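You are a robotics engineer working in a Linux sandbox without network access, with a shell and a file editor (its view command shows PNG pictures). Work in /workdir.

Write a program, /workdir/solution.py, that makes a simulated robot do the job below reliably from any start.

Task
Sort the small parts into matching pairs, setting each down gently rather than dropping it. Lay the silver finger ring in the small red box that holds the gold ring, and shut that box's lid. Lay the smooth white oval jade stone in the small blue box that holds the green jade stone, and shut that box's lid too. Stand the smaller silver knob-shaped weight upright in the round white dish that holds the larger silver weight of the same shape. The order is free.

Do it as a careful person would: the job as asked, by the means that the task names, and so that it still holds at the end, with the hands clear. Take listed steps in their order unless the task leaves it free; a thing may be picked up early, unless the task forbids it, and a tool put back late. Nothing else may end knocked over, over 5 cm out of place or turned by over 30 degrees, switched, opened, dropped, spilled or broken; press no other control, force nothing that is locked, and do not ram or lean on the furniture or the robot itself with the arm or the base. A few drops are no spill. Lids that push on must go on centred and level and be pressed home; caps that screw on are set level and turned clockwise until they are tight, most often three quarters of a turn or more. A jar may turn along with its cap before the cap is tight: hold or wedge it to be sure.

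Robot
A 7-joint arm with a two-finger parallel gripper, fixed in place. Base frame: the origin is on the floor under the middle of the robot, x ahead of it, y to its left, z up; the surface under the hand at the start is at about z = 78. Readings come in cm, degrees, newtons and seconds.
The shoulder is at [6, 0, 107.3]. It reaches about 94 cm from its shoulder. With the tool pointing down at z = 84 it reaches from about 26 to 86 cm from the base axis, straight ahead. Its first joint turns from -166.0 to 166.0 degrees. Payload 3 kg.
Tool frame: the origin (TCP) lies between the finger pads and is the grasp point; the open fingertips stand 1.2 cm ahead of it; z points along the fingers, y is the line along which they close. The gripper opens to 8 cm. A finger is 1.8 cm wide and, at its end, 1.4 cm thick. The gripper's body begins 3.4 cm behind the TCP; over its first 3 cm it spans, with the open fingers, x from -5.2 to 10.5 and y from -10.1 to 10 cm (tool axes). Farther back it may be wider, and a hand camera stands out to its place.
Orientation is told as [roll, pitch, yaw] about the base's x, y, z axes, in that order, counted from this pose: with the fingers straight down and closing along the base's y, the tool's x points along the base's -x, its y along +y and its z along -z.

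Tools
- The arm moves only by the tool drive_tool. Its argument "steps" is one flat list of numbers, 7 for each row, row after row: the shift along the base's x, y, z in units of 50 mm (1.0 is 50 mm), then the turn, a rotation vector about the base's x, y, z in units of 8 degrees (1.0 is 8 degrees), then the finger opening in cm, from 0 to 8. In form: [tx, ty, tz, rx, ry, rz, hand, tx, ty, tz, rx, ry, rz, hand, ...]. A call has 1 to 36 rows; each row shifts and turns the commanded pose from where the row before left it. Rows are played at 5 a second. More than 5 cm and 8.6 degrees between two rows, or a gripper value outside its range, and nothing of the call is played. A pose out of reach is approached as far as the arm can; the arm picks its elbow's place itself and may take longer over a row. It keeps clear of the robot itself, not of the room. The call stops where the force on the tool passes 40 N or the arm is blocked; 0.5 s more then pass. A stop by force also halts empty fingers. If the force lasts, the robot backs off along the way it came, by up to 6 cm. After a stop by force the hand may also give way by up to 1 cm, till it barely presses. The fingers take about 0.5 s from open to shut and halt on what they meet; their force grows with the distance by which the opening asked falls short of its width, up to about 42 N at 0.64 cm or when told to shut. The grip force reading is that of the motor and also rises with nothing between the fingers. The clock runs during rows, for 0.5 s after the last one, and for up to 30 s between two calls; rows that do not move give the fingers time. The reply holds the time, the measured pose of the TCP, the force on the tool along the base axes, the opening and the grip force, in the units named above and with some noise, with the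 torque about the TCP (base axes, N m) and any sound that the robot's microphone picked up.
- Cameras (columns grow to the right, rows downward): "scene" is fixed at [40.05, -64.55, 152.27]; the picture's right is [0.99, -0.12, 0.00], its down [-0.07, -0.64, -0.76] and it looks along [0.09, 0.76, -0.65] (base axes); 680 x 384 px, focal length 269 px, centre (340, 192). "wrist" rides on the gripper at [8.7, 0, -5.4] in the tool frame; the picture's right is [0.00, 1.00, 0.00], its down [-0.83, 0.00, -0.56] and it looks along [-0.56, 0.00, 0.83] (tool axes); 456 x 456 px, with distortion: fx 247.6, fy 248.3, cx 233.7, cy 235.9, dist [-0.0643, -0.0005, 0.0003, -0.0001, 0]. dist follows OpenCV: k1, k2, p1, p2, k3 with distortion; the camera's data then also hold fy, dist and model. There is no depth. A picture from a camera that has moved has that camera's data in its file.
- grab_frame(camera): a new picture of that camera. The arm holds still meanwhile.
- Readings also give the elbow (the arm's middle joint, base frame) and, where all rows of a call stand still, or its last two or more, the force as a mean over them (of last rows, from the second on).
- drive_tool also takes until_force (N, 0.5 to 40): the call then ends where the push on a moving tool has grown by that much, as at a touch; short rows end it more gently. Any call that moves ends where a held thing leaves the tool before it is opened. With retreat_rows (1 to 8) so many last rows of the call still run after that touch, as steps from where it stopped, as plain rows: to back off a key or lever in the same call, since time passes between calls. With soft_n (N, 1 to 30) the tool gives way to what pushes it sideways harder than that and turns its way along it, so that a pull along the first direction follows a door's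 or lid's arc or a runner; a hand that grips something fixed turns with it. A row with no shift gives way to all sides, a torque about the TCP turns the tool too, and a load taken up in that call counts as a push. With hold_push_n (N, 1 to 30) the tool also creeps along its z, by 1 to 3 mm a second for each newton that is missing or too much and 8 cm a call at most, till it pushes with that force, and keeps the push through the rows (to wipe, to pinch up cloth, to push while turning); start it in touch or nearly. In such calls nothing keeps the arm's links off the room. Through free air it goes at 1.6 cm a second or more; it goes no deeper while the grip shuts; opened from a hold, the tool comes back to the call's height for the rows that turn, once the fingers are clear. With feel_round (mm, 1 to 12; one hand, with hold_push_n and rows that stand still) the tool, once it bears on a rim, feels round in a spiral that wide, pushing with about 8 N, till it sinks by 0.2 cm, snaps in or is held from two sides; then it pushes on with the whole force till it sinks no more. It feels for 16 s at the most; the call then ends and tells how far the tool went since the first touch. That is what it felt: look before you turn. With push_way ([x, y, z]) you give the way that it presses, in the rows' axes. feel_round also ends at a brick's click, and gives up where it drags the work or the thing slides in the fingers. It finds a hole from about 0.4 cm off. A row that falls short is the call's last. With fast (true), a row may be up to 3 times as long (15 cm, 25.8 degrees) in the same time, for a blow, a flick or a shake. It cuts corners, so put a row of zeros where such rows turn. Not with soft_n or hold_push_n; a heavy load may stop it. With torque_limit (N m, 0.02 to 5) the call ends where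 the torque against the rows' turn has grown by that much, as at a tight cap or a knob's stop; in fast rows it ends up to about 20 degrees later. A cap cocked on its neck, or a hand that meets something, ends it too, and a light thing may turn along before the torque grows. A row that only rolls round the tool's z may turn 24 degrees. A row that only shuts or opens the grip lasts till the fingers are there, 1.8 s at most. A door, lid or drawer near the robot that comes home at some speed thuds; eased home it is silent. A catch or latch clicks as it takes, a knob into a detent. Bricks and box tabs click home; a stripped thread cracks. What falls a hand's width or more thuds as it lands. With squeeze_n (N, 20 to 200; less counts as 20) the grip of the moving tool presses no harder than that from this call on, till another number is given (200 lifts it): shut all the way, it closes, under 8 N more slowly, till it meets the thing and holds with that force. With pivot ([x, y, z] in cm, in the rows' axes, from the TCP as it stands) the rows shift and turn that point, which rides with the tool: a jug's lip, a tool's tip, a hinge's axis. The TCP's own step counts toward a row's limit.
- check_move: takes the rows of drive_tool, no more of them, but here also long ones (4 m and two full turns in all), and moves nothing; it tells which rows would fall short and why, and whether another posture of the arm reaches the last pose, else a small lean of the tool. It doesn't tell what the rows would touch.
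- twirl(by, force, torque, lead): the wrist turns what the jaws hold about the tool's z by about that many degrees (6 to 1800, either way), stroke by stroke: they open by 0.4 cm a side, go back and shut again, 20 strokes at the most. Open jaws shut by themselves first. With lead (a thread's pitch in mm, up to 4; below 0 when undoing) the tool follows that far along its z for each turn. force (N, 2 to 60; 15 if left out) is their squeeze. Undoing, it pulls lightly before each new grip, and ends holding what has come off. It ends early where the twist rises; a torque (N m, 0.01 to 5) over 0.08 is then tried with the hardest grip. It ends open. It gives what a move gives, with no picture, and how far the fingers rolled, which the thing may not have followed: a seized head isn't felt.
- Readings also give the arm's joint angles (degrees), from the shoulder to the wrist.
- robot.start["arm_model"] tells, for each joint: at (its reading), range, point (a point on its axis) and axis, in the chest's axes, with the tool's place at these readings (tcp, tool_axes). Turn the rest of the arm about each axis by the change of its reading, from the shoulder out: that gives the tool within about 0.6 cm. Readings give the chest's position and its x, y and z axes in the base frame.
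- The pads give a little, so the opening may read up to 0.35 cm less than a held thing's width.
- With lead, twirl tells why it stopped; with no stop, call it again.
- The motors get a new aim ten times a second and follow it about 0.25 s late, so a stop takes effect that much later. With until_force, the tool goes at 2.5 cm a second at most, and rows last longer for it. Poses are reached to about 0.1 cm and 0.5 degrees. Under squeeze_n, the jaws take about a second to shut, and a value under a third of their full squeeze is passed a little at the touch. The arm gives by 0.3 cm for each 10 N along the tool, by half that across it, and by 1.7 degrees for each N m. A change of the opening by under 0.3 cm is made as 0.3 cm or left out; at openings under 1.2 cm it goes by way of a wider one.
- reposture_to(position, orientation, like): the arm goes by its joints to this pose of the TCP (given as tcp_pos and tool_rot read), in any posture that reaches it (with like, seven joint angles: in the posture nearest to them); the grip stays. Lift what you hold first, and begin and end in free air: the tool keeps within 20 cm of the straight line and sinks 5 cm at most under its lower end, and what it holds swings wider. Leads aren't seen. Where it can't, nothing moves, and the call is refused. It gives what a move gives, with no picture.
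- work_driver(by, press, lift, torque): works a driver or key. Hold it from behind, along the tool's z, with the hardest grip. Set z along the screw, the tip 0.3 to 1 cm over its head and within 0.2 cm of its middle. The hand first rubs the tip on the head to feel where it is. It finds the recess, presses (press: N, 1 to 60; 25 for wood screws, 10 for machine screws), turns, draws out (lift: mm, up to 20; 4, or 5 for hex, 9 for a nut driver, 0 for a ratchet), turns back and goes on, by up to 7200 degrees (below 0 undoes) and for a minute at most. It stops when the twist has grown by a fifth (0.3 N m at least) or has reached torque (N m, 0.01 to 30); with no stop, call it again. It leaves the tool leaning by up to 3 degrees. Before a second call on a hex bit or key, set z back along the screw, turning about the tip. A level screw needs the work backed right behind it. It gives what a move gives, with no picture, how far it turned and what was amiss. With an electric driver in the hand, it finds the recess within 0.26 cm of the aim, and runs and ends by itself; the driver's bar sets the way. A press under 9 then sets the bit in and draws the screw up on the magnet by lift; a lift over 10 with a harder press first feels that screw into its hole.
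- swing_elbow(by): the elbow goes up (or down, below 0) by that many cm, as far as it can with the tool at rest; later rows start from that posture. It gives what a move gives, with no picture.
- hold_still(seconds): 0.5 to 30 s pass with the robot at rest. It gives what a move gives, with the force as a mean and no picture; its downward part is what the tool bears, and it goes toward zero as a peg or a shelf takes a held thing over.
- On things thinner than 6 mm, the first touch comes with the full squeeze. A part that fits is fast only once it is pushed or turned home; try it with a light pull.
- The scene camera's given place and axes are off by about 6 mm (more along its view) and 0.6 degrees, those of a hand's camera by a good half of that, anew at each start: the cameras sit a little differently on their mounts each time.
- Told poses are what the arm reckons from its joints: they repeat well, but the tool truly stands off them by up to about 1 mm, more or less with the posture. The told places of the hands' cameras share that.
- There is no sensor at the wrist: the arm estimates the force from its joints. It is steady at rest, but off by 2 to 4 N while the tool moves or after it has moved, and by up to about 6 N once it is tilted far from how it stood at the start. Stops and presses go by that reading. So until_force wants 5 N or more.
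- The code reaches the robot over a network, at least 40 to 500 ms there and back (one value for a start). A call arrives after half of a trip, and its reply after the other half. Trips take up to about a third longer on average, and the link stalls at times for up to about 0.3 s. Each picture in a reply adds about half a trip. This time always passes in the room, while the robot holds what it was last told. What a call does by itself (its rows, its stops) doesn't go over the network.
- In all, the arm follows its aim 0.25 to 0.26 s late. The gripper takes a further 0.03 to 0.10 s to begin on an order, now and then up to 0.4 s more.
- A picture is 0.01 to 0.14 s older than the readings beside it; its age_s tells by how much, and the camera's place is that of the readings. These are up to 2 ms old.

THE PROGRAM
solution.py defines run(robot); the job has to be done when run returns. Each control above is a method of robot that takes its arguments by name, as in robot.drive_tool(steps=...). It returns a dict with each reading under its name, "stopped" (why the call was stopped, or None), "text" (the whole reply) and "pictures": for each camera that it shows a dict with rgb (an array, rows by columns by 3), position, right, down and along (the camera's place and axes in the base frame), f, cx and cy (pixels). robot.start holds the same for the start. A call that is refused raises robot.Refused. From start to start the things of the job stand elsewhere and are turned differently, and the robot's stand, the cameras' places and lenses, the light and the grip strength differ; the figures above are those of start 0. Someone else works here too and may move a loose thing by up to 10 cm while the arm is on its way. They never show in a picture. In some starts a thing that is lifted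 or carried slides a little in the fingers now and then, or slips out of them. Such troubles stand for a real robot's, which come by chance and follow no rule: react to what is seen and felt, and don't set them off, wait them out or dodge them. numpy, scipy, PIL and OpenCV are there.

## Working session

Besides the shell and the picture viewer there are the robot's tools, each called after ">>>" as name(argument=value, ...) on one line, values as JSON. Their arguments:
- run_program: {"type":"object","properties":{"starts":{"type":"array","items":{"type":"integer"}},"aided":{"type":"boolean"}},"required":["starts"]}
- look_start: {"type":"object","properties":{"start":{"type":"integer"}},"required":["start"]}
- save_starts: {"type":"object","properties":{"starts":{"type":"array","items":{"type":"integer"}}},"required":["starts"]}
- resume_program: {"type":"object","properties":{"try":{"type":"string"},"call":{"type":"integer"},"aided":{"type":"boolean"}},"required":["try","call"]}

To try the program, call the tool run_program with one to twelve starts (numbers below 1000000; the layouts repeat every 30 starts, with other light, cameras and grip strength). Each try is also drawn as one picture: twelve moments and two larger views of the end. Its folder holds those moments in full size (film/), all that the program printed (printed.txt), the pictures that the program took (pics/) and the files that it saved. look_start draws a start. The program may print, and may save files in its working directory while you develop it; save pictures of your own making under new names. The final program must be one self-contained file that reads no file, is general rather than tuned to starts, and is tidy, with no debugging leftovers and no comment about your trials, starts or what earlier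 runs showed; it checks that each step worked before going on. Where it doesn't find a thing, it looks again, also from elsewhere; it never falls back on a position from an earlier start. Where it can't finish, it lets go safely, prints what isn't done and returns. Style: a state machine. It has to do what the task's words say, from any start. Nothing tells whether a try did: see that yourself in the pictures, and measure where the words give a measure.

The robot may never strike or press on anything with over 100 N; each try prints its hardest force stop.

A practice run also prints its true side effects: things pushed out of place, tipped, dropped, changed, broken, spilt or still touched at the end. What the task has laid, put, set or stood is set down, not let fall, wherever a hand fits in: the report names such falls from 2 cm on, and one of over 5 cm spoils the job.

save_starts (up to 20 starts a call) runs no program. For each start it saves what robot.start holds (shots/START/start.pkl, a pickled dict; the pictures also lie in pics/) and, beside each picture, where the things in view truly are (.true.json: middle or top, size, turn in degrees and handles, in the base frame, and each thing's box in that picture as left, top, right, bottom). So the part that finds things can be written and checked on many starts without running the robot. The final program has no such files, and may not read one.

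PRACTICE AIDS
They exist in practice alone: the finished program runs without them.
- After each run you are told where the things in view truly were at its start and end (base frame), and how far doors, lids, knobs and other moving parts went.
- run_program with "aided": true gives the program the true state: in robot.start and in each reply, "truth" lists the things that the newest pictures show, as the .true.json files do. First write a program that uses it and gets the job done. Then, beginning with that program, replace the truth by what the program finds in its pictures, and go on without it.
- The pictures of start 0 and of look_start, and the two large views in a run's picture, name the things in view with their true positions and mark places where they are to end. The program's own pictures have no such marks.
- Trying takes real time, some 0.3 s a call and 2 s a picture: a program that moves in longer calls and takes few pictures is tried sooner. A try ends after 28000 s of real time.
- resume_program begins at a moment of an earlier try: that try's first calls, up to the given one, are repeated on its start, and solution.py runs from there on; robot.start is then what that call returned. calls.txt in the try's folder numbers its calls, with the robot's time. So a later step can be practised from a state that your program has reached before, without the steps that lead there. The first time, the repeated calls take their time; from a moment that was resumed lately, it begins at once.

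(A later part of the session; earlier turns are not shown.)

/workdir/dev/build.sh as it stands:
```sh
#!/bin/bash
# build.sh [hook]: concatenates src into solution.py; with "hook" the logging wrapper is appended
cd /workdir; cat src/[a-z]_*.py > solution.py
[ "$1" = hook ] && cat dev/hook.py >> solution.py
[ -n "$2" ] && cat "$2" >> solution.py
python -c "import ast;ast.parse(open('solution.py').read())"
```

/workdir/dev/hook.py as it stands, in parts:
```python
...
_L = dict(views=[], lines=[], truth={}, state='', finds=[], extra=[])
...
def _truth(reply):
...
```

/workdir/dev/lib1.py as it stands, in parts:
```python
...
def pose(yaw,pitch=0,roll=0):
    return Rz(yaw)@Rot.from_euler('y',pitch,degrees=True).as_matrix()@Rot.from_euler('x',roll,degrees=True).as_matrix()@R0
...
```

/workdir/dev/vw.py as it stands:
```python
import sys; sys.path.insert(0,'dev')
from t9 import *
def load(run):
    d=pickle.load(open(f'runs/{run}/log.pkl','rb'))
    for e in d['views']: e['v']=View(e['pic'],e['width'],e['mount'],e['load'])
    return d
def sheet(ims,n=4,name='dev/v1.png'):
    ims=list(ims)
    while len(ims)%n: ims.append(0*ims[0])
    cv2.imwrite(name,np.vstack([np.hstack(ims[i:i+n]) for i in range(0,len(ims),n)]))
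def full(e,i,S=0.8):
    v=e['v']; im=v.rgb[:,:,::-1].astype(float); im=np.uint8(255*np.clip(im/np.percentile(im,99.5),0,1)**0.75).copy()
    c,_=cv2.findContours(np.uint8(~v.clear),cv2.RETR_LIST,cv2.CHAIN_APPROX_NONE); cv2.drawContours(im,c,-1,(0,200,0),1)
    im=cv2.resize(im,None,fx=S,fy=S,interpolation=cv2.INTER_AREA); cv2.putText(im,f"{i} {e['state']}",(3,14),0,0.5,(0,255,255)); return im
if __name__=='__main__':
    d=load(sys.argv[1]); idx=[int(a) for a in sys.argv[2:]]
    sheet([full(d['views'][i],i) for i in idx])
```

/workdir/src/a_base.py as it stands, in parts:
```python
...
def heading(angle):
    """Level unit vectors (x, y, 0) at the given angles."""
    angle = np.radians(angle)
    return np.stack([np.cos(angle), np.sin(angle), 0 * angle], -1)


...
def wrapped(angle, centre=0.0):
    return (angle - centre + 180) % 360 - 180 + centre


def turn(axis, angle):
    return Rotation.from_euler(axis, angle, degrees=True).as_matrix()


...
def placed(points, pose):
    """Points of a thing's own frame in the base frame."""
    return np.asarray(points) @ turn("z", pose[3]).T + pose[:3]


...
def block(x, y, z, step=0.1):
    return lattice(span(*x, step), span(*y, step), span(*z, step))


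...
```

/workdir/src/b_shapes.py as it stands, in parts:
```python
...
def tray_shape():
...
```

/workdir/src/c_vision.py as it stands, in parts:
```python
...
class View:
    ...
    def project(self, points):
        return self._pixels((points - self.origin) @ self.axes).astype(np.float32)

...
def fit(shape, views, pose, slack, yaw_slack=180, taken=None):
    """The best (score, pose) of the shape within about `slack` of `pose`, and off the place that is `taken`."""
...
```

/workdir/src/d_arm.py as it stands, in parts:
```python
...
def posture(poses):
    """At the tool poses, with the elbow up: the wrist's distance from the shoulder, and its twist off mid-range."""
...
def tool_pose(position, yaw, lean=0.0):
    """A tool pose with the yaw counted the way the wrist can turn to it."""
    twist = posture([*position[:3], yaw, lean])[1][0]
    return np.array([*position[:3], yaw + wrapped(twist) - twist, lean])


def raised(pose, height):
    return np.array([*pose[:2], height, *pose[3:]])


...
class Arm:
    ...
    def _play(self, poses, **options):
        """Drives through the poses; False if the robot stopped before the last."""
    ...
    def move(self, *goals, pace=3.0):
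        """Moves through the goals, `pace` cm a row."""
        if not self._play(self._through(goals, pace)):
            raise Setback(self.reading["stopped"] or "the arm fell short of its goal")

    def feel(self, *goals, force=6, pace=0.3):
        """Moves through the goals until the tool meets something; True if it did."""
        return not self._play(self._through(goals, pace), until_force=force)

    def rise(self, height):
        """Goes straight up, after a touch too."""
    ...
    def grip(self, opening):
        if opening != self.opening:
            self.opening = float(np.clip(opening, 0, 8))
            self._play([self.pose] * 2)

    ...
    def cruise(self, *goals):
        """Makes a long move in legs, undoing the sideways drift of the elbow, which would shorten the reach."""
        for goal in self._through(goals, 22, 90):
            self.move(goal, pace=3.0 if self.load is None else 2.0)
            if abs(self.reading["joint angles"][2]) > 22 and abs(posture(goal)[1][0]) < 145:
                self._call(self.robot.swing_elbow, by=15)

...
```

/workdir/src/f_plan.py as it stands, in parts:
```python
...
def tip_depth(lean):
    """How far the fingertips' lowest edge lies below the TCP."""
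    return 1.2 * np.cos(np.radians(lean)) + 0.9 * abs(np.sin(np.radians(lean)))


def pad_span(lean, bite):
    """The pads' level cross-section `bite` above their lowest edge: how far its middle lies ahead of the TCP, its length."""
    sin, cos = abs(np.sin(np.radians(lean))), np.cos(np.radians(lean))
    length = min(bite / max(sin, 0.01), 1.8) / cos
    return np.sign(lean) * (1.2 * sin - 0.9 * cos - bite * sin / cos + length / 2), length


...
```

>>> resume_program(try="019_start30", call=95, aided=true)

```text
start 30: the program ran to its end; ended at 275 s after 26 calls; force stops 0; side effects: stone is still touched; picture: runs/021_start30/film.png
truly, at the start (base frame, cm): ring middle [35.4, 52.1, 78.4], turned -166.0 degrees; stone box middle [20.8, 65.8, 79.3], turned 60.0 degrees; red box lid middle [16.2, 68.5, 84.5], turned to 105.0 degrees (shut 0.0, open 105.0); stone box middle [47.0, 59.0, 79.3], turned 0.0 degrees; blue box lid middle [47.0, 64.3, 84.5], turned to 105.0 degrees (shut 0.0, open 105.0); test weight middle [57.8, 61.2, 79.6], turned -152.0 degrees; gel dish top [65.0, 59.0, 78.4], turned 0.0 degrees; jade stone middle [46.0, 59.0, 78.9], turned 0.0 degrees; test weight middle [63.5, 59.0, 80.4], turned 0.0 degrees; desiccant dish middle [65.0, 59.0, 80.0], turned 0.0 degrees
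truly, at the end (base frame, cm): stone box middle [20.8, 65.8, 79.3], turned 60.0 degrees; red box lid middle [21.3, 65.6, 81.4], turned to -0.0 degrees (shut 0.0, open 105.0); jade stone middle [30.2, 81.4, 85.1], turned 132.0 degrees; stone box middle [47.0, 59.0, 79.3], turned 0.0 degrees; blue box lid middle [47.0, 64.3, 84.5], turned to 105.0 degrees (shut 0.0, open 105.0); test weight middle [57.8, 61.2, 79.6], turned -152.0 degrees; gel dish top [65.0, 59.0, 78.4], turned 0.0 degrees; citrine stone middle [35.7, 80.8, 79.0], turned -165.0 degrees; amethyst stone middle [36.5, 76.0, 79.1], turned 7.0 degrees; test ticket middle [22.0, 78.5, 78.0], turned 3.0 degrees; sorting tray middle [39.0, 78.6, 78.6], turned 0.0 degrees; quartz stone middle [42.4, 80.8, 79.0], turned -118.0 degrees; sapphire stone middle [47.5, 81.4, 78.9], turned -71.0 degrees; crumpled tissue middle [46.7, 89.1, 78.8]; reference mirror middle [55.0, 75.0, 79.0], turned 0.0 degrees; balance middle [42.0, 105.0, 81.4], turned 0.0 degrees
truly, parts that move: red box lid turns from 0 (shut) to 105 (open) degrees: 105 at the start, -0 to 105 on the way, -0 at the end; blue box lid turns from 0 (shut) to 105 (open) degrees: 105 at the start, 105 to 105 on the way, 105 at the end; tare button slides from 0 (shut) to 2 (open) mm: -0 at the start, -0 to -0 on the way, -0 at the end; balance cover turns from 0 (shut) to 105 (open) degrees: -0 at the start, -0 to -0 on the way, -0 at the end
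start w 2.67 0.1 z 85.08 rel [-0.18, -0.08, -6.68] skew 28 tilt 0 [0.9, -2.0, 0.6]
middle -0.09193176311312917 1.0854185060764965
touch w 2.67 0.1 z 79.84 rel [-0.19, -0.04, -1.44] skew 28 tilt 0 [0.0, -3.3, 0.7]
up w 2.67 0.0 z 79.85 rel [-0.2, 0.08, -1.45] skew 28 tilt 0 [1.4, -1.4, 0.7]
2.35 w 2.38 0.0 z 79.84 rel [-0.2, 0.09, -1.44] skew 28 tilt 0 [0.9, -1.4, 0.5]
2.05 w 2.08 0.1 z 79.85 rel [-0.3, -0.09, -1.45] skew 24 tilt 0 [0.9, -1.5, 0.7]
1.9 w 1.78 7.9 z 79.85 rel [-0.25, -0.01, -1.45] skew 13 tilt 0 [0.9, -1.5, 0.7]
start w 2.57 0.0 z 84.08 rel [-0.3, 0.04, -5.68] skew 13 tilt 0 [1.9, -2.4, -0.2]
middle -0.09193176311312917 1.0854185060764965
touch w 2.57 0.1 z 79.91 rel [-0.03, -0.01, -1.51] skew 13 tilt 0 [1.3, -3.3, 0.8]
up w 2.57 0.0 z 79.85 rel [-0.17, -0.01, -1.45] skew 13 tilt 0 [1.7, -2.3, 0.2]
0 w 1.72 18.1 z 79.87 rel [-0.16, -0.02, -1.47] skew 12 tilt 0 [1.7, -2.4, 0.3]
lifted w 1.72 17.5 z 86.02 rel [-0.23, -0.03, -1.52] skew 12 tilt 0 [2.1, -1.1, -0.9]
```

```bash
cd /workdir && cat > dev/x2.py <<'E'


def run(robot):
    arm = Arm(robot); arm.opening = 0
    def jade():
        r = robot.grab_frame(camera='wrist'); _truth(r); return _L['truth']['jade'].copy()
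    def rel(j):
        return ((j[:3] - np.array(arm.reading['tcp_pos'])) @ turn('z', arm.pose[3]))[0], wrapped(2 * (j[3] - arm.pose[3])) / 2
    arm.rise(93)
    home = np.array([32.0, 55.0, 78.0])
    arm.cruise(tool_pose([32, 55, 93], -40, -30)); arm.move(tool_pose([32, 55, 81], -40, -30)); arm.feel(tool_pose([32, 55, 79], -40, -30)); arm.grip(2.6); arm.rise(84)
    def attempt(lean, skew, method, ahead, gap):
        j = jade(); middle, length = pad_span(lean, 0.47)
        yaw = wrapped(2 * (j[3] - skew), 2 * arm.pose[3]) / 2
        if posture([*j[:3], yaw, lean])[1][0] < -140: yaw += 180
        if posture([*j[:3], yaw, lean])[1][0] > 140: yaw -= 180
        goal = np.array([*(j[:3] - (middle + ahead) * heading(yaw))[:2], 78 + tip_depth(lean), yaw, lean])
        arm.opening = 2.9
        arm.cruise(raised(goal, 84)); arm.move(raised(goal, goal[2] + 0.8), pace=1.0)
        arm.feel(raised(goal, goal[2] - 0.8), pace=0.15); arm.move(raised(goal, arm.pose[2] + gap))
        for o in {'direct': [0], 'steps': [2.3, 2.0, 1.7, 0], 'twice': [1.8, 2.3, 0], 'thrice': [2.1, 1.8, 2.2, 1.7, 0]}[method]:
            arm.grip(o)
        arm._play([raised(arm.pose, arm.pose[2] + 0.7)] * 2)
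        w = arm.width; k = jade(); a, s = rel(k); ok = w > 1.3
        if ok:
            back = np.array([*(arm.pose[:3] + np.clip(home - k[:3], -3, 3))[:2], arm.pose[2], arm.pose[3] + skew, lean])
            arm.move(back); arm.move(raised(back, back[2] - 0.65))
        arm.grip(2.7); arm.rise(84)
        return f"{'OK' if ok else 'XX'}({a - middle:+.1f},{s:.0f})"
    for lean, skew in ((-30, 28), (25, 33), (15, 30), (5, 28)):
        for method in ('direct', 'steps', 'twice') if abs(lean) > 20 else ('direct', 'steps'):
            try:
                print(lean, skew, method, *[attempt(lean, skew, method, ahead, gap) for gap in (0.0, 0.15) for ahead in (-0.25, 0, 0.25)], flush=True)
            except Setback as e:
                print('setback', e); arm.rise(84)
E
dev/build.sh hook dev/x2.py; tail -3 runs/021_start30/calls.txt
```

```text
119 273.1 s drive_tool
120 274.4 s drive_tool
121 274.6 s grab_frame
```

>>> resume_program(try="021_start30", call=120, aided=true)

```text
start 30: the program ran to its end; ended at 1355 s after 864 calls; force stops 0; side effects: stone box was pushed out of place; picture: runs/022_start30/film.png
truly, at the start (base frame, cm): ring middle [35.4, 52.1, 78.4], turned -166.0 degrees; stone box middle [20.8, 65.8, 79.3], turned 60.0 degrees; red box lid middle [16.2, 68.5, 84.5], turned to 105.0 degrees (shut 0.0, open 105.0); stone box middle [47.0, 59.0, 79.3], turned 0.0 degrees; blue box lid middle [47.0, 64.3, 84.5], turned to 105.0 degrees (shut 0.0, open 105.0); test weight middle [57.8, 61.2, 79.6], turned -152.0 degrees; gel dish top [65.0, 59.0, 78.4], turned 0.0 degrees; jade stone middle [46.0, 59.0, 78.9], turned 0.0 degrees; test weight middle [63.5, 59.0, 80.4], turned 0.0 degrees; desiccant dish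 middle [65.0, 59.0, 80.0], turned 0.0 degrees
truly, at the end (base frame, cm): stone box middle [20.8, 65.8, 79.3], turned 60.0 degrees; red box lid middle [21.3, 65.6, 81.4], turned to -0.0 degrees (shut 0.0, open 105.0); jade stone middle [32.0, 54.9, 78.5], turned -164.0 degrees; stone box middle [33.4, 66.0, 79.3], turned 65.0 degrees; blue box lid middle [28.6, 68.3, 84.5], turned to 105.0 degrees (shut 0.0, open 105.0); test weight middle [57.8, 61.2, 79.6], turned -152.0 degrees; gel dish top [65.0, 59.0, 78.4], turned 0.0 degrees; jade stone middle [32.9, 65.2, 78.9], turned 65.0 degrees; sorting tray middle [39.0, 78.6, 78.6], turned 0.0 degrees; test ticket middle [22.0, 78.5, 78.0], turned 3.0 degrees; reference mirror middle [55.0, 75.0, 79.0], turned 0.0 degrees; test weight middle [63.5, 59.0, 80.4], turned 0.0 degrees; desiccant dish middle [65.0, 59.0, 80.0], turned 0.0 degrees; crumpled tissue middle [46.7, 89.1, 78.8]; diamond tester middle [68.1, 75.5, 79.0], turned 0.0 degrees; loupe middle [63.1, 82.3, 78.8], turned 12.0 degrees
truly, parts that move: red box lid turns from 0 (shut) to 105 (open) degrees: 105 at the start, -0 to 105 on the way, -0 at the end; blue box lid turns from 0 (shut) to 105 (open) degrees: 105 at the start, 105 to 105 on the way, 105 at the end; tare button slides from 0 (shut) to 2 (open) mm: -0 at the start, -0 to -0 on the way, -0 at the end; microscope lamp switch turns from -12 (shut) to 12 (open) degrees: -12 at the start, -12 to -12 on the way, -12 at the end; focus knob turns from -90 (shut) to 180 (open) degrees: -0.8 at the start, -0.8 to -0.8 on the way, -0.8 at the end; diamond tester power button slides from 0 (shut) to 2 (open) mm: -0 at the start, -0 to -0 on the way, -0 at the end
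-30 28 direct XX(-3.3,6) OK(+0.2,6) OK(+0.5,16) XX(-3.4,-11) OK(+0.1,12) OK(+0.4,14)
-30 28 steps XX(-3.6,-0) OK(-0.0,9) OK(+0.5,18) XX(-2.5,-0) OK(+0.0,13) OK(+0.4,15)
-30 28 twice XX(-4.4,-3) OK(+0.2,9) OK(+0.3,10) XX(-1.9,-8) OK(+0.0,11) OK(+0.4,12)
25 33 direct OK(-0.8,3) XX(+1.2,-2) XX(+2.6,1) OK(-0.5,12) XX(+2.7,-1) XX(+3.3,-9)
25 33 steps OK(-0.9,1) OK(+0.0,9) XX(+2.3,-1) OK(-0.4,11) XX(+2.6,-5) XX(+2.5,6)
25 33 twice OK(-0.4,8) XX(+2.4,-1) XX(+2.6,0) OK(-0.8,4) XX(+3.2,2) XX(+2.6,-1)
15 30 direct OK(-0.2,6) OK(+0.1,7) OK(+0.5,3) OK(-0.1,5) OK(+0.4,-0) OK(+0.5,5)
15 30 steps OK(-0.1,8) OK(+0.2,5) OK(+0.5,5) OK(-0.3,6) OK(+0.2,5) OK(+0.5,4)
5 28 direct OK(-0.4,-9) OK(-0.2,1) OK(+0.3,-1) OK(-0.4,-7) OK(+0.1,7) OK(+0.3,3)
5 28 steps OK(-0.3,-2) OK(+0.1,-9) OK(+0.1,-8) OK(-0.3,5) OK(+0.4,6) OK(+0.2,7)
```

```bash
cd /workdir && python - <<'E'
s=open('dev/x2.py').read()
s=s.replace('32.0, 55.0','30.0, 44.0').replace('32, 55','30, 44')
i=s.index('    for lean, skew in')
s=s[:i]+'''    for lean, skew in ((-30, 28), (-35, -28), (25, 35), (25, -30), (20, 30), (15, 35)):
        bias = -np.sign(lean) * 0.6 * max(1.8 - pad_span(lean, 0.47)[1], 0)
        try:
            print(lean, skew, round(bias, 2), *[attempt(lean, skew, 'direct', bias + ahead, gap) for gap in (0.0, 0.15) for ahead in (-0.4, -0.2, 0, 0.2, 0.4)], flush=True)
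        except Setback as e:
            print('setback', e); arm.rise(84)
'''
open('dev/x2.py','w').write(s)
E
dev/build.sh hook dev/x2.py
```

```text
(no output)
```

>>> resume_program(try="021_start30", call=120, aided=true)

```text
start 30: the program crashed; ended at 289 s after 10 calls; force stops 0; side effects: stone on the floor; stone was dropped, not set down; picture: runs/023_start30/film.png
truly, at the start (base frame, cm): ring middle [35.4, 52.1, 78.4], turned -166.0 degrees; stone box middle [20.8, 65.8, 79.3], turned 60.0 degrees; red box lid middle [16.2, 68.5, 84.5], turned to 105.0 degrees (shut 0.0, open 105.0); stone box middle [47.0, 59.0, 79.3], turned 0.0 degrees; blue box lid middle [47.0, 64.3, 84.5], turned to 105.0 degrees (shut 0.0, open 105.0); test weight middle [57.8, 61.2, 79.6], turned -152.0 degrees; gel dish top [65.0, 59.0, 78.4], turned 0.0 degrees; jade stone middle [46.0, 59.0, 78.9], turned 0.0 degrees; test weight middle [63.5, 59.0, 80.4], turned 0.0 degrees; desiccant dish middle [65.0, 59.0, 80.0], turned 0.0 degrees
truly, at the end (base frame, cm): stone box middle [20.8, 65.8, 79.3], turned 60.0 degrees; red box lid middle [21.3, 65.6, 81.4], turned to -0.0 degrees (shut 0.0, open 105.0); stone box middle [47.0, 59.0, 79.3], turned 0.0 degrees; blue box lid middle [47.0, 64.3, 84.5], turned to 105.0 degrees (shut 0.0, open 105.0); test weight middle [57.8, 61.2, 79.6], turned -152.0 degrees; gel dish top [65.0, 59.0, 78.4], turned 0.0 degrees; test ticket middle [22.0, 78.5, 78.0], turned 3.0 degrees; sorting tray middle [39.0, 78.6, 78.6], turned 0.0 degrees; test weight middle [63.5, 59.0, 80.4], turned 0.0 degrees; desiccant dish middle [65.0, 59.0, 80.0], turned 0.0 degrees; reference mirror middle [55.0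, 75.0, 79.0], turned 0.0 degrees
truly, parts that move: red box lid turns from 0 (shut) to 105 (open) degrees: 105 at the start, -0 to 105 on the way, -0 at the end; blue box lid turns from 0 (shut) to 105 (open) degrees: 105 at the start, 105 to 105 on the way, 105 at the end; balance cover turns from 0 (shut) to 105 (open) degrees: -0 at the start, -0 to -0 on the way, -0 at the end
Traceback (most recent call last):
  File "solution.py", line 1491, in run
    print(lean, skew, round(bias, 2), *[attempt(lean, skew, 'direct', bias + ahead, gap) for gap in (0.0, 0.15) for ahead in (-0.4, -0.2, 0, 0.2, 0.4)], flush=True)
                                        ~~~~~~~^^^^^^^^^^^^^^^^^^^^^^^^^^^^^^^^^^^^^^^^^
  File "solution.py", line 1471, in attempt
    j = jade(); middle, length = pad_span(lean, 0.47)
  File "solution.py", line 1464, in jade
    r = robot.grab_frame(camera='wrist'); _truth(r); return _L['truth']['jade'].copy()
                                                            ~~~~~~~~~~~^^^^^^^^
KeyError: 'jade'
```

```bash
cd /workdir && sed -i 's/30.0, 44.0/30.0, 51.0/; s/30, 44/30, 51/g' dev/x2.py && dev/build.sh hook dev/x2.py
```

```text
(no output)
```

>>> resume_program(try="021_start30", call=120, aided=true)

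```text
start 30: the program ran to its end; ended at 1231 s after 759 calls; force stops 0; side effects: none; picture: runs/024_start30/film.png
truly, at the start (base frame, cm): ring middle [35.4, 52.1, 78.4], turned -166.0 degrees; stone box middle [20.8, 65.8, 79.3], turned 60.0 degrees; red box lid middle [16.2, 68.5, 84.5], turned to 105.0 degrees (shut 0.0, open 105.0); stone box middle [47.0, 59.0, 79.3], turned 0.0 degrees; blue box lid middle [47.0, 64.3, 84.5], turned to 105.0 degrees (shut 0.0, open 105.0); test weight middle [57.8, 61.2, 79.6], turned -152.0 degrees; gel dish top [65.0, 59.0, 78.4], turned 0.0 degrees; jade stone middle [46.0, 59.0, 78.9], turned 0.0 degrees; test weight middle [63.5, 59.0, 80.4], turned 0.0 degrees; desiccant dish middle [65.0, 59.0, 80.0], turned 0.0 degrees
truly, at the end (base frame, cm): stone box middle [20.8, 65.8, 79.3], turned 60.0 degrees; red box lid middle [21.3, 65.6, 81.4], turned to -0.0 degrees (shut 0.0, open 105.0); jade stone middle [29.1, 51.0, 78.5], turned -4.0 degrees; stone box middle [47.0, 59.0, 79.3], turned 0.0 degrees; blue box lid middle [47.0, 64.3, 84.5], turned to 105.0 degrees (shut 0.0, open 105.0); test weight middle [57.8, 61.2, 79.6], turned -152.0 degrees; gel dish top [65.0, 59.0, 78.4], turned 0.0 degrees; test ticket middle [22.0, 78.5, 78.0], turned 3.0 degrees; sorting tray middle [39.0, 78.6, 78.6], turned 0.0 degrees; test weight middle [63.5, 59.0, 80.4], turned 0.0 degrees; reference mirror middle [55.0, 75.0, 79.0], turned 0.0 degrees; microscope lamp switch middle [-2.8, 64.4, 81.5], turned to -12.0 degrees (shut -12.0, open 12.0); desiccant dish middle [65.0, 59.0, 80.0], turned 0.0 degrees; crumpled tissue middle [46.7, 89.1, 78.8]; diamond tester middle [68.1, 75.5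, 79.0], turned 0.0 degrees
truly, parts that move: red box lid turns from 0 (shut) to 105 (open) degrees: 105 at the start, -0 to 105 on the way, -0 at the end; blue box lid turns from 0 (shut) to 105 (open) degrees: 105 at the start, 105 to 105 on the way, 105 at the end; balance cover turns from 0 (shut) to 105 (open) degrees: -0 at the start, -0 to -0 on the way, -0 at the end; focus knob turns from -90 (shut) to 180 (open) degrees: -0.8 at the start, -0.8 to -0.8 on the way, -0.8 at the end; diamond tester power button slides from 0 (shut) to 2 (open) mm: -0 at the start, -0 to -0 on the way, -0 at the end; microscope lamp switch turns from -12 (shut) to 12 (open) degrees: -12 at the start, -12 to -12 on the way, -12 at the end
-30 28 0.43 OK(+0.2,10) OK(+0.3,9) OK(+1.0,3) XX(+2.1,4) XX(+2.6,-29) OK(+0.3,13) OK(+0.3,15) XX(+3.7,4) XX(+2.8,1) XX(+2.5,7)
-35 -28 0.48 OK(+0.0,-10) OK(+0.2,-8) OK(+0.8,-4) XX(+2.3,1) XX(+2.8,2) OK(+0.0,-13) OK(+0.3,-13) XX(+1.8,-7) XX(+2.6,-13) XX(+2.0,11)
25 35 -0.34 XX(-2.2,1) OK(-1.0,3) OK(-0.6,20) OK(-1.1,4) OK(+0.2,8) XX(-2.5,-23) OK(-1.1,3) OK(-0.6,14) OK(-0.5,7) XX(+1.8,1)
25 -30 -0.34 XX(-2.5,3) OK(-0.9,-1) OK(-0.8,-4) OK(-0.3,-4) XX(+1.7,0) XX(-2.0,-2) XX(-3.6,-27) OK(-0.6,-9) OK(-0.2,-11) XX(+1.8,14)
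20 30 -0.2 OK(-1.1,1) OK(-1.0,-1) OK(-0.2,9) XX(+1.1,4) XX(+2.3,-26) XX(-3.6,21) OK(-0.8,-0) XX(+0.8,3) XX(+1.0,4) XX(+0.9,5)
15 35 -0.0 OK(-0.0,9) OK(-0.0,7) OK(-0.2,6) OK(+0.4,4) OK(+0.6,5) OK(-0.1,4) OK(-0.1,4) OK(+0.1,3) XX(+1.0,3) XX(+1.0,4)
```

```bash
cd /workdir && grep -h 'find tray' runs/01[789]*/log.txt | cut -c1-120; grep -n -A12 -m1 '== pick white jade' runs/018_start17/log.txt | cut -c1-150 | grep -v '#'
```

```text
  find tray OK 0.45 tilt 0 [73.49, -34.01, 78.0, -90.0] next 0.21 err [-0.01, -0.01, 0.0, 0.0]
  find tray NO 0.08 tilt 0 [83.3, -37.94, 78.0, -90.94] next 0.08 err [9.8, -3.94, 0.0, -0.94]
  find tray NO 0.09 tilt 0 [83.3, -35.43, 78.0, -90.94] next 0.08 err [9.8, -1.43, 0.0, -0.94]
  find tray NO 0.08 tilt 0 [83.32, -35.39, 78.0, -90.94] next 0.08 err [9.82, -1.39, 0.0, -0.94]
  find tray NO 0.08 tilt 0 [83.24, -33.28, 78.0, -90.0] next 0.08 err [9.74, 0.72, 0.0, 0.0]
  find tray NO 0.17 tilt 0 [84.13, -31.44, 78.0, -90.0] next 0.16 err [10.63, 2.56, 0.0, 0.0]
  find tray OK 0.18 tilt 0 [84.11, -31.48, 78.0, -90.0] next 0.17 err [10.61, 2.52, 0.0, 0.0]
  find tray OK 0.4 tilt 0 [39.07, 78.52, 78.0, 0.0] next 0.22 err [0.07, 0.02, 0.0, 0.0]
  find tray OK 0.26 tilt 0 [72.12, 31.83, 78.0, -45.0] next 0.16 err [-0.38, 0.33, 0.0, 0.0]
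  find tray OK 0.2 tilt 0 [21.13, 73.56, 78.0, -0.94] next 0.16 err [-7.87, 0.06, 0.0, -0.94]
  find tray OK 0.42 tilt 0 [38.95, 78.5, 78.0, -0.06] next 0.25 err [-0.05, 0.0, 0.0, -0.06]
  find tray OK 0.32 tilt 0 [39.19, 78.42, 78.0, 0.0] next 0.17 err [0.19, -0.08, 0.0, 0.0]
  find tray OK 0.26 tilt 0 [72.24, 31.73, 78.0, -45.0] next 0.17 err [-0.26, 0.23, 0.0, 0.0]
143:== pick white jade cpu 79
144-  plan 10.37 [20.65, 76.06, 79.8, 119.06, 5.0] 3.0
149-  find white jade OK 0.75 tilt 0 [20.5, 76.23, 78.4, -39.38] next - err [0.1, -0.07, 0.0, -7.38]
150-  plan 9.25 [20.63, 75.88, 79.8, 110.62, 5.0] 4.1
155-  still white jade True 0.6 [0.01, -0.06]
```

```bash
cd /workdir && cat > dev/t28.py <<'E'
import sys,re; sys.path.insert(0,'dev')
from vw import *
ims=[]; sh=tray_shape()
for run in sys.argv[1:]:
    d=load(run); L=open(f'runs/{run}/log.txt').read(); i=int(re.findall(r'look (\d+)',L[:L.index('find tray')])[-1])
    e=d['views'][i]; p=e['truth']['tray']; v=e['v']; s,q=fit(sh,[v],p,0.5,0)
    im=cv2.resize(full(e,i,1.0),None,fx=1.0,fy=1.0); cv2.putText(im,f'{s:.2f} {(q-p).round(2)}',(3,30),0,0.5,(0,255,255))
    for u in v.project(placed(block((-12,12),(-5.5,5.5),(1.2,1.2),99),p)): cv2.circle(im,tuple(np.int32(u)),2,(0,0,255),-1)
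    ims.append(im)
sheet(ims,3)
E
python dev/t28.py 018_start17 018_start12 019_start21
```

```text
(no output)
```

View /workdir/dev/v1.png

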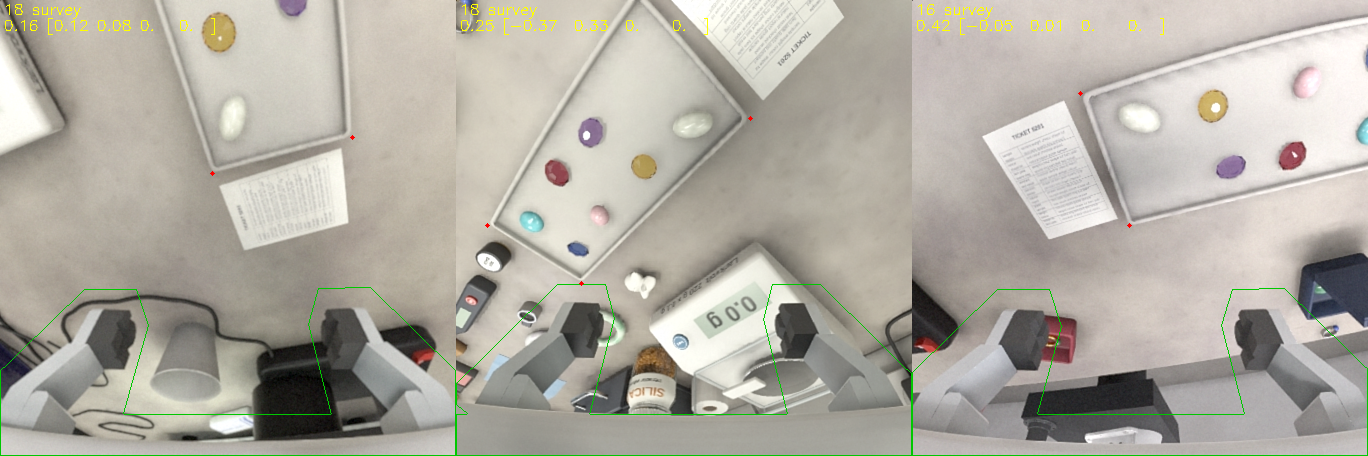

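```bash
cd /workdir && wc -l src/*.py && cat src/a_base.py src/b_shapes.py
```

```text
  109 src/a_base.py
  115 src/b_shapes.py
  244 src/c_vision.py
  141 src/d_arm.py
  188 src/e_scene.py
  181 src/f_plan.py
  344 src/g_job.py
 1322 total
"""Pairs the small parts: silver ring to the red box, white jade to the blue box, small weight to the dish.

The wrist camera surveys the bench, every thing is found by fitting its outline to the pictures, and each
grasp, set-down and route is chosen against a height map of what was seen. A state machine (Sorter) does
one pairing after the other and checks each step. Lengths are in cm and angles in degrees.

A thing's pose is (x, y, z of its foot, yaw). A tool pose is (x, y, z, yaw, lean): the hand camera rides
behind the heading `yaw`, and a positive lean swings the fingertips forward along that heading.
"""
import functools
import itertools
from dataclasses import dataclass, field, replace

import cv2
import numpy as np
from scipy.ndimage import label, maximum_filter, morphological_gradient, white_tophat
from scipy.optimize import least_squares
from scipy.spatial import cKDTree
from scipy.spatial.transform import Rotation

TABLE = 78.0
SHOULDER = np.array([6.0, 0.0, 107.3])
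UP = np.array([0.0, 0.0, 1.0])


class Setback(Exception):
    """A step did not work out; the state machine decides how to go on."""


# ---------------------------------------------------------------- geometry

def heading(angle):
    """Level unit vectors (x, y, 0) at the given angles."""
    angle = np.radians(angle)
    return np.stack([np.cos(angle), np.sin(angle), 0 * angle], -1)


def azimuth(point):
    offset = np.asarray(point)[..., :2] - SHOULDER[:2]
    return np.degrees(np.arctan2(offset[..., 1], offset[..., 0]))


def spacing(a, b):
    """Level distance between points."""
    return np.linalg.norm(np.asarray(a)[..., :2] - np.asarray(b)[..., :2], axis=-1)


def wrapped(angle, centre=0.0):
    return (angle - centre + 180) % 360 - 180 + centre


def turn(axis, angle):
    return Rotation.from_euler(axis, angle, degrees=True).as_matrix()


def tool_axes(yaw, lean):
    return turn("z", yaw) @ turn("y", -lean) @ np.diag([-1.0, 1.0, -1.0])


def placed(points, pose):
    """Points of a thing's own frame in the base frame."""
    return np.asarray(points) @ turn("z", pose[3]).T + pose[:3]


def span(low, high, step):
    """Even steps of at most `step` from low to high, both included."""
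    return np.linspace(low, high, int(np.ceil(abs(high - low) / step - 1e-9)) + 1)


def lattice(*axes):
    return np.stack(np.meshgrid(*axes, indexing="ij"), -1).reshape(-1, len(axes))


def block(x, y, z, step=0.1):
    return lattice(span(*x, step), span(*y, step), span(*z, step))


def lathe(*profile, step=0.07):
    """Points on the surface of revolution through the (radius, height) pairs."""
    profile = np.array(profile, float)
    rows = [profile[:1]] + [np.linspace(a, b, 2 + int(np.linalg.norm(b - a) / step))
                            for a, b in zip(profile, profile[1:])]
    return np.vstack([r * heading(span(0, 360, min(15, 57 * step / max(r, step)))) + z * UP
                      for r, z in np.vstack(rows)])


def pebble(length, width, height, step=0.07):
    """Points on an ellipsoid that rests on z = 0."""
    arc = np.radians(span(0, 180, 22.5))
    return lathe(*zip(np.sin(arc) / 2, (1 - np.cos(arc)) / 2), step=step / length) * [length, width, height]


def fingers(opening, step):
    """Points of the two fingers in the tool frame: a straight tip, then a shank that thickens."""
    tip = block((-0.9, 0.9), (0, 1.4), (-0.7, 1.2), step)
    shank = block((-1.0, 1.0), (0, 1), (-3.4, -0.7), step / 2.7)
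    shank[:, 1] *= np.interp(shank[:, 2], (-3.4, -0.7), (2.7, 1.4))
    finger = np.vstack([tip, shank]) + [0, opening / 2, 0]
    return [finger, finger * [1, -1, 1]]


HAND_BODY = np.vstack([
    block((-2.8, 2.8), (-10.2, 10.2), (-4.6, -3.4), 0.4),
    block((-3.3, 3.3), (-10.2, 10.2), (-10.0, -4.6), 0.4),
    block((-5.35, 7.0), (-3.0, 3.0), (-10.0, -4.5), 0.4),
    block((6.8, 11.5), (-2.0, 2.0), (-9.0, -4.4), 0.4),
    block((-6.0, 6.0), (-6.0, 6.0), (-30.0, -10.0), 0.5)])


# ---------------------------------------------------------------- the things

def ramp(value, zero, one):
    return np.clip((value - zero) / (one - zero), 0, 1)


# Paints: how well (0 to 1) a pixel's log red, green and blue, relative to the bench, fit a material.
PAINTS = {
    "red": lambda r, g, b: ramp(r - np.maximum(g, b), 0.15, 0.3),
    "blue": lambda r, g, b: ramp(b - np.maximum(r, g), 0.05, 0.15) * ramp(r, -0.3, -0.6),
    "green": lambda r, g, b: ramp(g - np.maximum(r, b), 0.03, 0.12),
    "gold": lambda r, g, b: ramp(g - b, 0.0, 0.2),
    "silver": lambda r, g, b: ramp(np.ptp([r, g, b], axis=0), 0.32, 0.17) * ramp(g, -1.7, -1.1),
    "polished": lambda r, g, b: PAINTS["silver"](r, g, b) * ramp(morphological_gradient(g, 9), 0.35, 0.7),
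    "white": lambda r, g, b: ramp(np.abs(g - r - 0.03) + np.abs(g - b) / 3, 0.12, 0.07) * ramp(g, -0.6, -0.2),
    "sapphire": lambda r, g, b: ramp(b - np.maximum(r, g), 0.1, 0.28),
    "bench": lambda r, g, b: ramp(np.ptp([r, g, b], axis=0), 0.32, 0.17) * ramp(g, -1.2, -0.8),
    "pale": lambda r, g, b: ramp(np.ptp([r, g, b], axis=0), 0.32, 0.17) * ramp(g, -0.9, -0.25),
    "ridge": lambda r, g, b: ramp(white_tophat(g, 9), 0.0, 0.15),
    "tint": lambda r, g, b: g - 0.7 * r - 0.3 * b,
    "black": lambda r, g, b: ramp(np.max([r, g, b], axis=0), -1.0, -1.4),
    "any": lambda r, g, b: ramp(g, -9.0, -8.0),
}

FLOOR = 0.4                                # thickness of the floors of boxes, dish and tray
HINGE = np.array([0.0, 3.6, 2.7])          # in a box's frame; the lid opens toward +y
LID_TOP = 1.2                              # the shut lid's top above the hinge
LID_OPEN = 105
TRAY_HALF = np.array([12.0, 5.5])
COARSE = 99.0                              # a step that leaves only the corners of a solid


@dataclass(eq=False)
class Shape:
    """One way a thing can look."""
    surface: np.ndarray      # dense points, for collisions
    solids: list             # (points of a convex solid, its paint, how far out that shows), the uppermost first
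    radius: float            # of the roughly round blot that it makes ...
    level: float             # ... at this height
    paint: str = None        # of that blot, if its colour alone gives it away
    ground: str = "bench"    # the paint all around it
    tint: float = 0          # by how much it is greener than that
    period: float = 0        # it looks the same after this turn; 0 if it is round
    least: float = 0.2       # the lowest outline score that counts as a find
    tilt: float = 0          # of a box's lid, or of a weight that has fallen over
    grips: list = ()         # (height at which the pads take it, height of the fingertips, what that costs)
    grip_turns: list = ()    # (the tool's yaw against the thing's, what that costs)
    widths: tuple = ()       # the jaws' opening lies between these when they hold it


def box_shape(paint, angle):
    def lid(step):
        parts = block((-2, 2), (-8.6, -7.1), (0.55, 0.95), step), block((-3.5, 3.5), (-7.1, -0.1), (0, 1.1), step)
        return [part @ turn("x", -angle).T + HINGE for part in parts]

    base = block((-3.5, 3.5), (-3.5, 3.5), (2.6, 2.6), 0.07)
    base[np.linalg.norm(np.maximum(np.abs(base[:, :2]) - 2.7, 0), axis=1) < 0.49, 2] = FLOOR
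    mouth = block((-3.15, 3.15), (-3.15, 3.15), (2.55, 2.55), COARSE)
    solids = lid(COARSE) + [mouth, block((-3.44, 3.44), (-3.44, 3.44), (0.1, 2.55), COARSE)]
    return Shape(np.vstack([base, *lid(0.1)]), [(solid, paint, 0.8) for solid in solids],
                 radius=3.9, level=2.0, paint=paint, ground="any", period=360, least=0.22, tilt=angle)


def ring_shape(band_paint, gem_paint):
    gem = pebble(0.75, 0.75, 0.8) + [0, -1.22, 0]
    solids = [(lathe((0.88, 0.52)), None, 0.4), (lathe((1.11, 0.52)), band_paint, 0.9), (gem, gem_paint, 0.5)]
    return Shape(np.vstack([lathe((0.9, 0.6), (1.1, 0.6), (1.1, 0)), gem]), solids,
                 radius=1.1, level=0.4, period=360, least=0.21, grips=[(0.4, 0, 0)], widths=(1.6, 2.8),
                 grip_turns=[(end + off, 0.03 * abs(off)) for end in (90, 270) for off in range(-24, 25, 8)])


def jade_shape(size, paint, tint):
    return Shape(pebble(*size), [(pebble(*size, step=0.4), paint, 0.7)], radius=(size[0] + size[1]) / 4,
                 level=size[2] / 2, ground="pale", tint=tint, period=180, least=0.43, grips=[(size[2] / 2, 0, 0)],
                 grip_turns=[(end + off, 0.002 * off ** 2) for end in (0, 180) for off in range(-45, 46, 5)],
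                 widths=(1.3, 3.3))


def tray_shape():
    def rim(inset, step):
        x, y = TRAY_HALF - inset
        points = block((-x, x), (-y, y), (1.2, 1.2), step)
        return points[np.isclose(np.abs(points[:, :2]), [x, y]).any(1)]

    solids = [(rim(0.3, 1), "any", 1), (rim(0.15, 1), "ridge", 1), (rim(0, 1), "any", 1)]
    return Shape(np.vstack([rim(0, 0.1), rim(0.15, 0.1), rim(0.3, 0.1)]), solids,
                 radius=2.0, level=1.2, ground="any", period=180, least=0.18)


def weight_shape(scale):
    top, knob, body = [(0.58, 3.22)], [(0.73, 3.12), (0.73, 2.9)], [(0.89, 2.2), (0.89, 0)]
    solids = [(lathe(*part, step=COARSE) * scale, "silver" if part is body else "polished", 0.8)
              for part in (top, knob, body[:1], body)]
    return Shape(lathe((0, 3.2), *top, *knob, *body) * scale, solids, radius=0.8 * scale, level=2.6 * scale,
                 grips=[(1.9, 1.15, 0), (3.0, 2.3, 4), (3.0, 2.55, 6)],
                 widths=(1.0, 2.2), grip_turns=[(angle, 0) for angle in range(0, 360, 10)])


def dish_shape():
    inner, outer, foot = (4.3, 4.1), (4.6, 4.1), (3.9, 0)
    solids = [(lathe(*part, step=COARSE), "silver", 0.6) for part in ([inner], [outer], [outer, foot])]
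    return Shape(lathe((0, FLOOR), (3.55, FLOOR), inner, outer), solids, radius=4.5, level=4.1, least=0.32, ground="any")


@dataclass(eq=False)
class Thing:
    name: str
    shapes: list                # the ways it can look, the expected one first
    pose: np.ndarray = None     # None while it is not found
    shape: Shape = None

    def points(self):
        return placed(self.shape.surface, self.pose)
```

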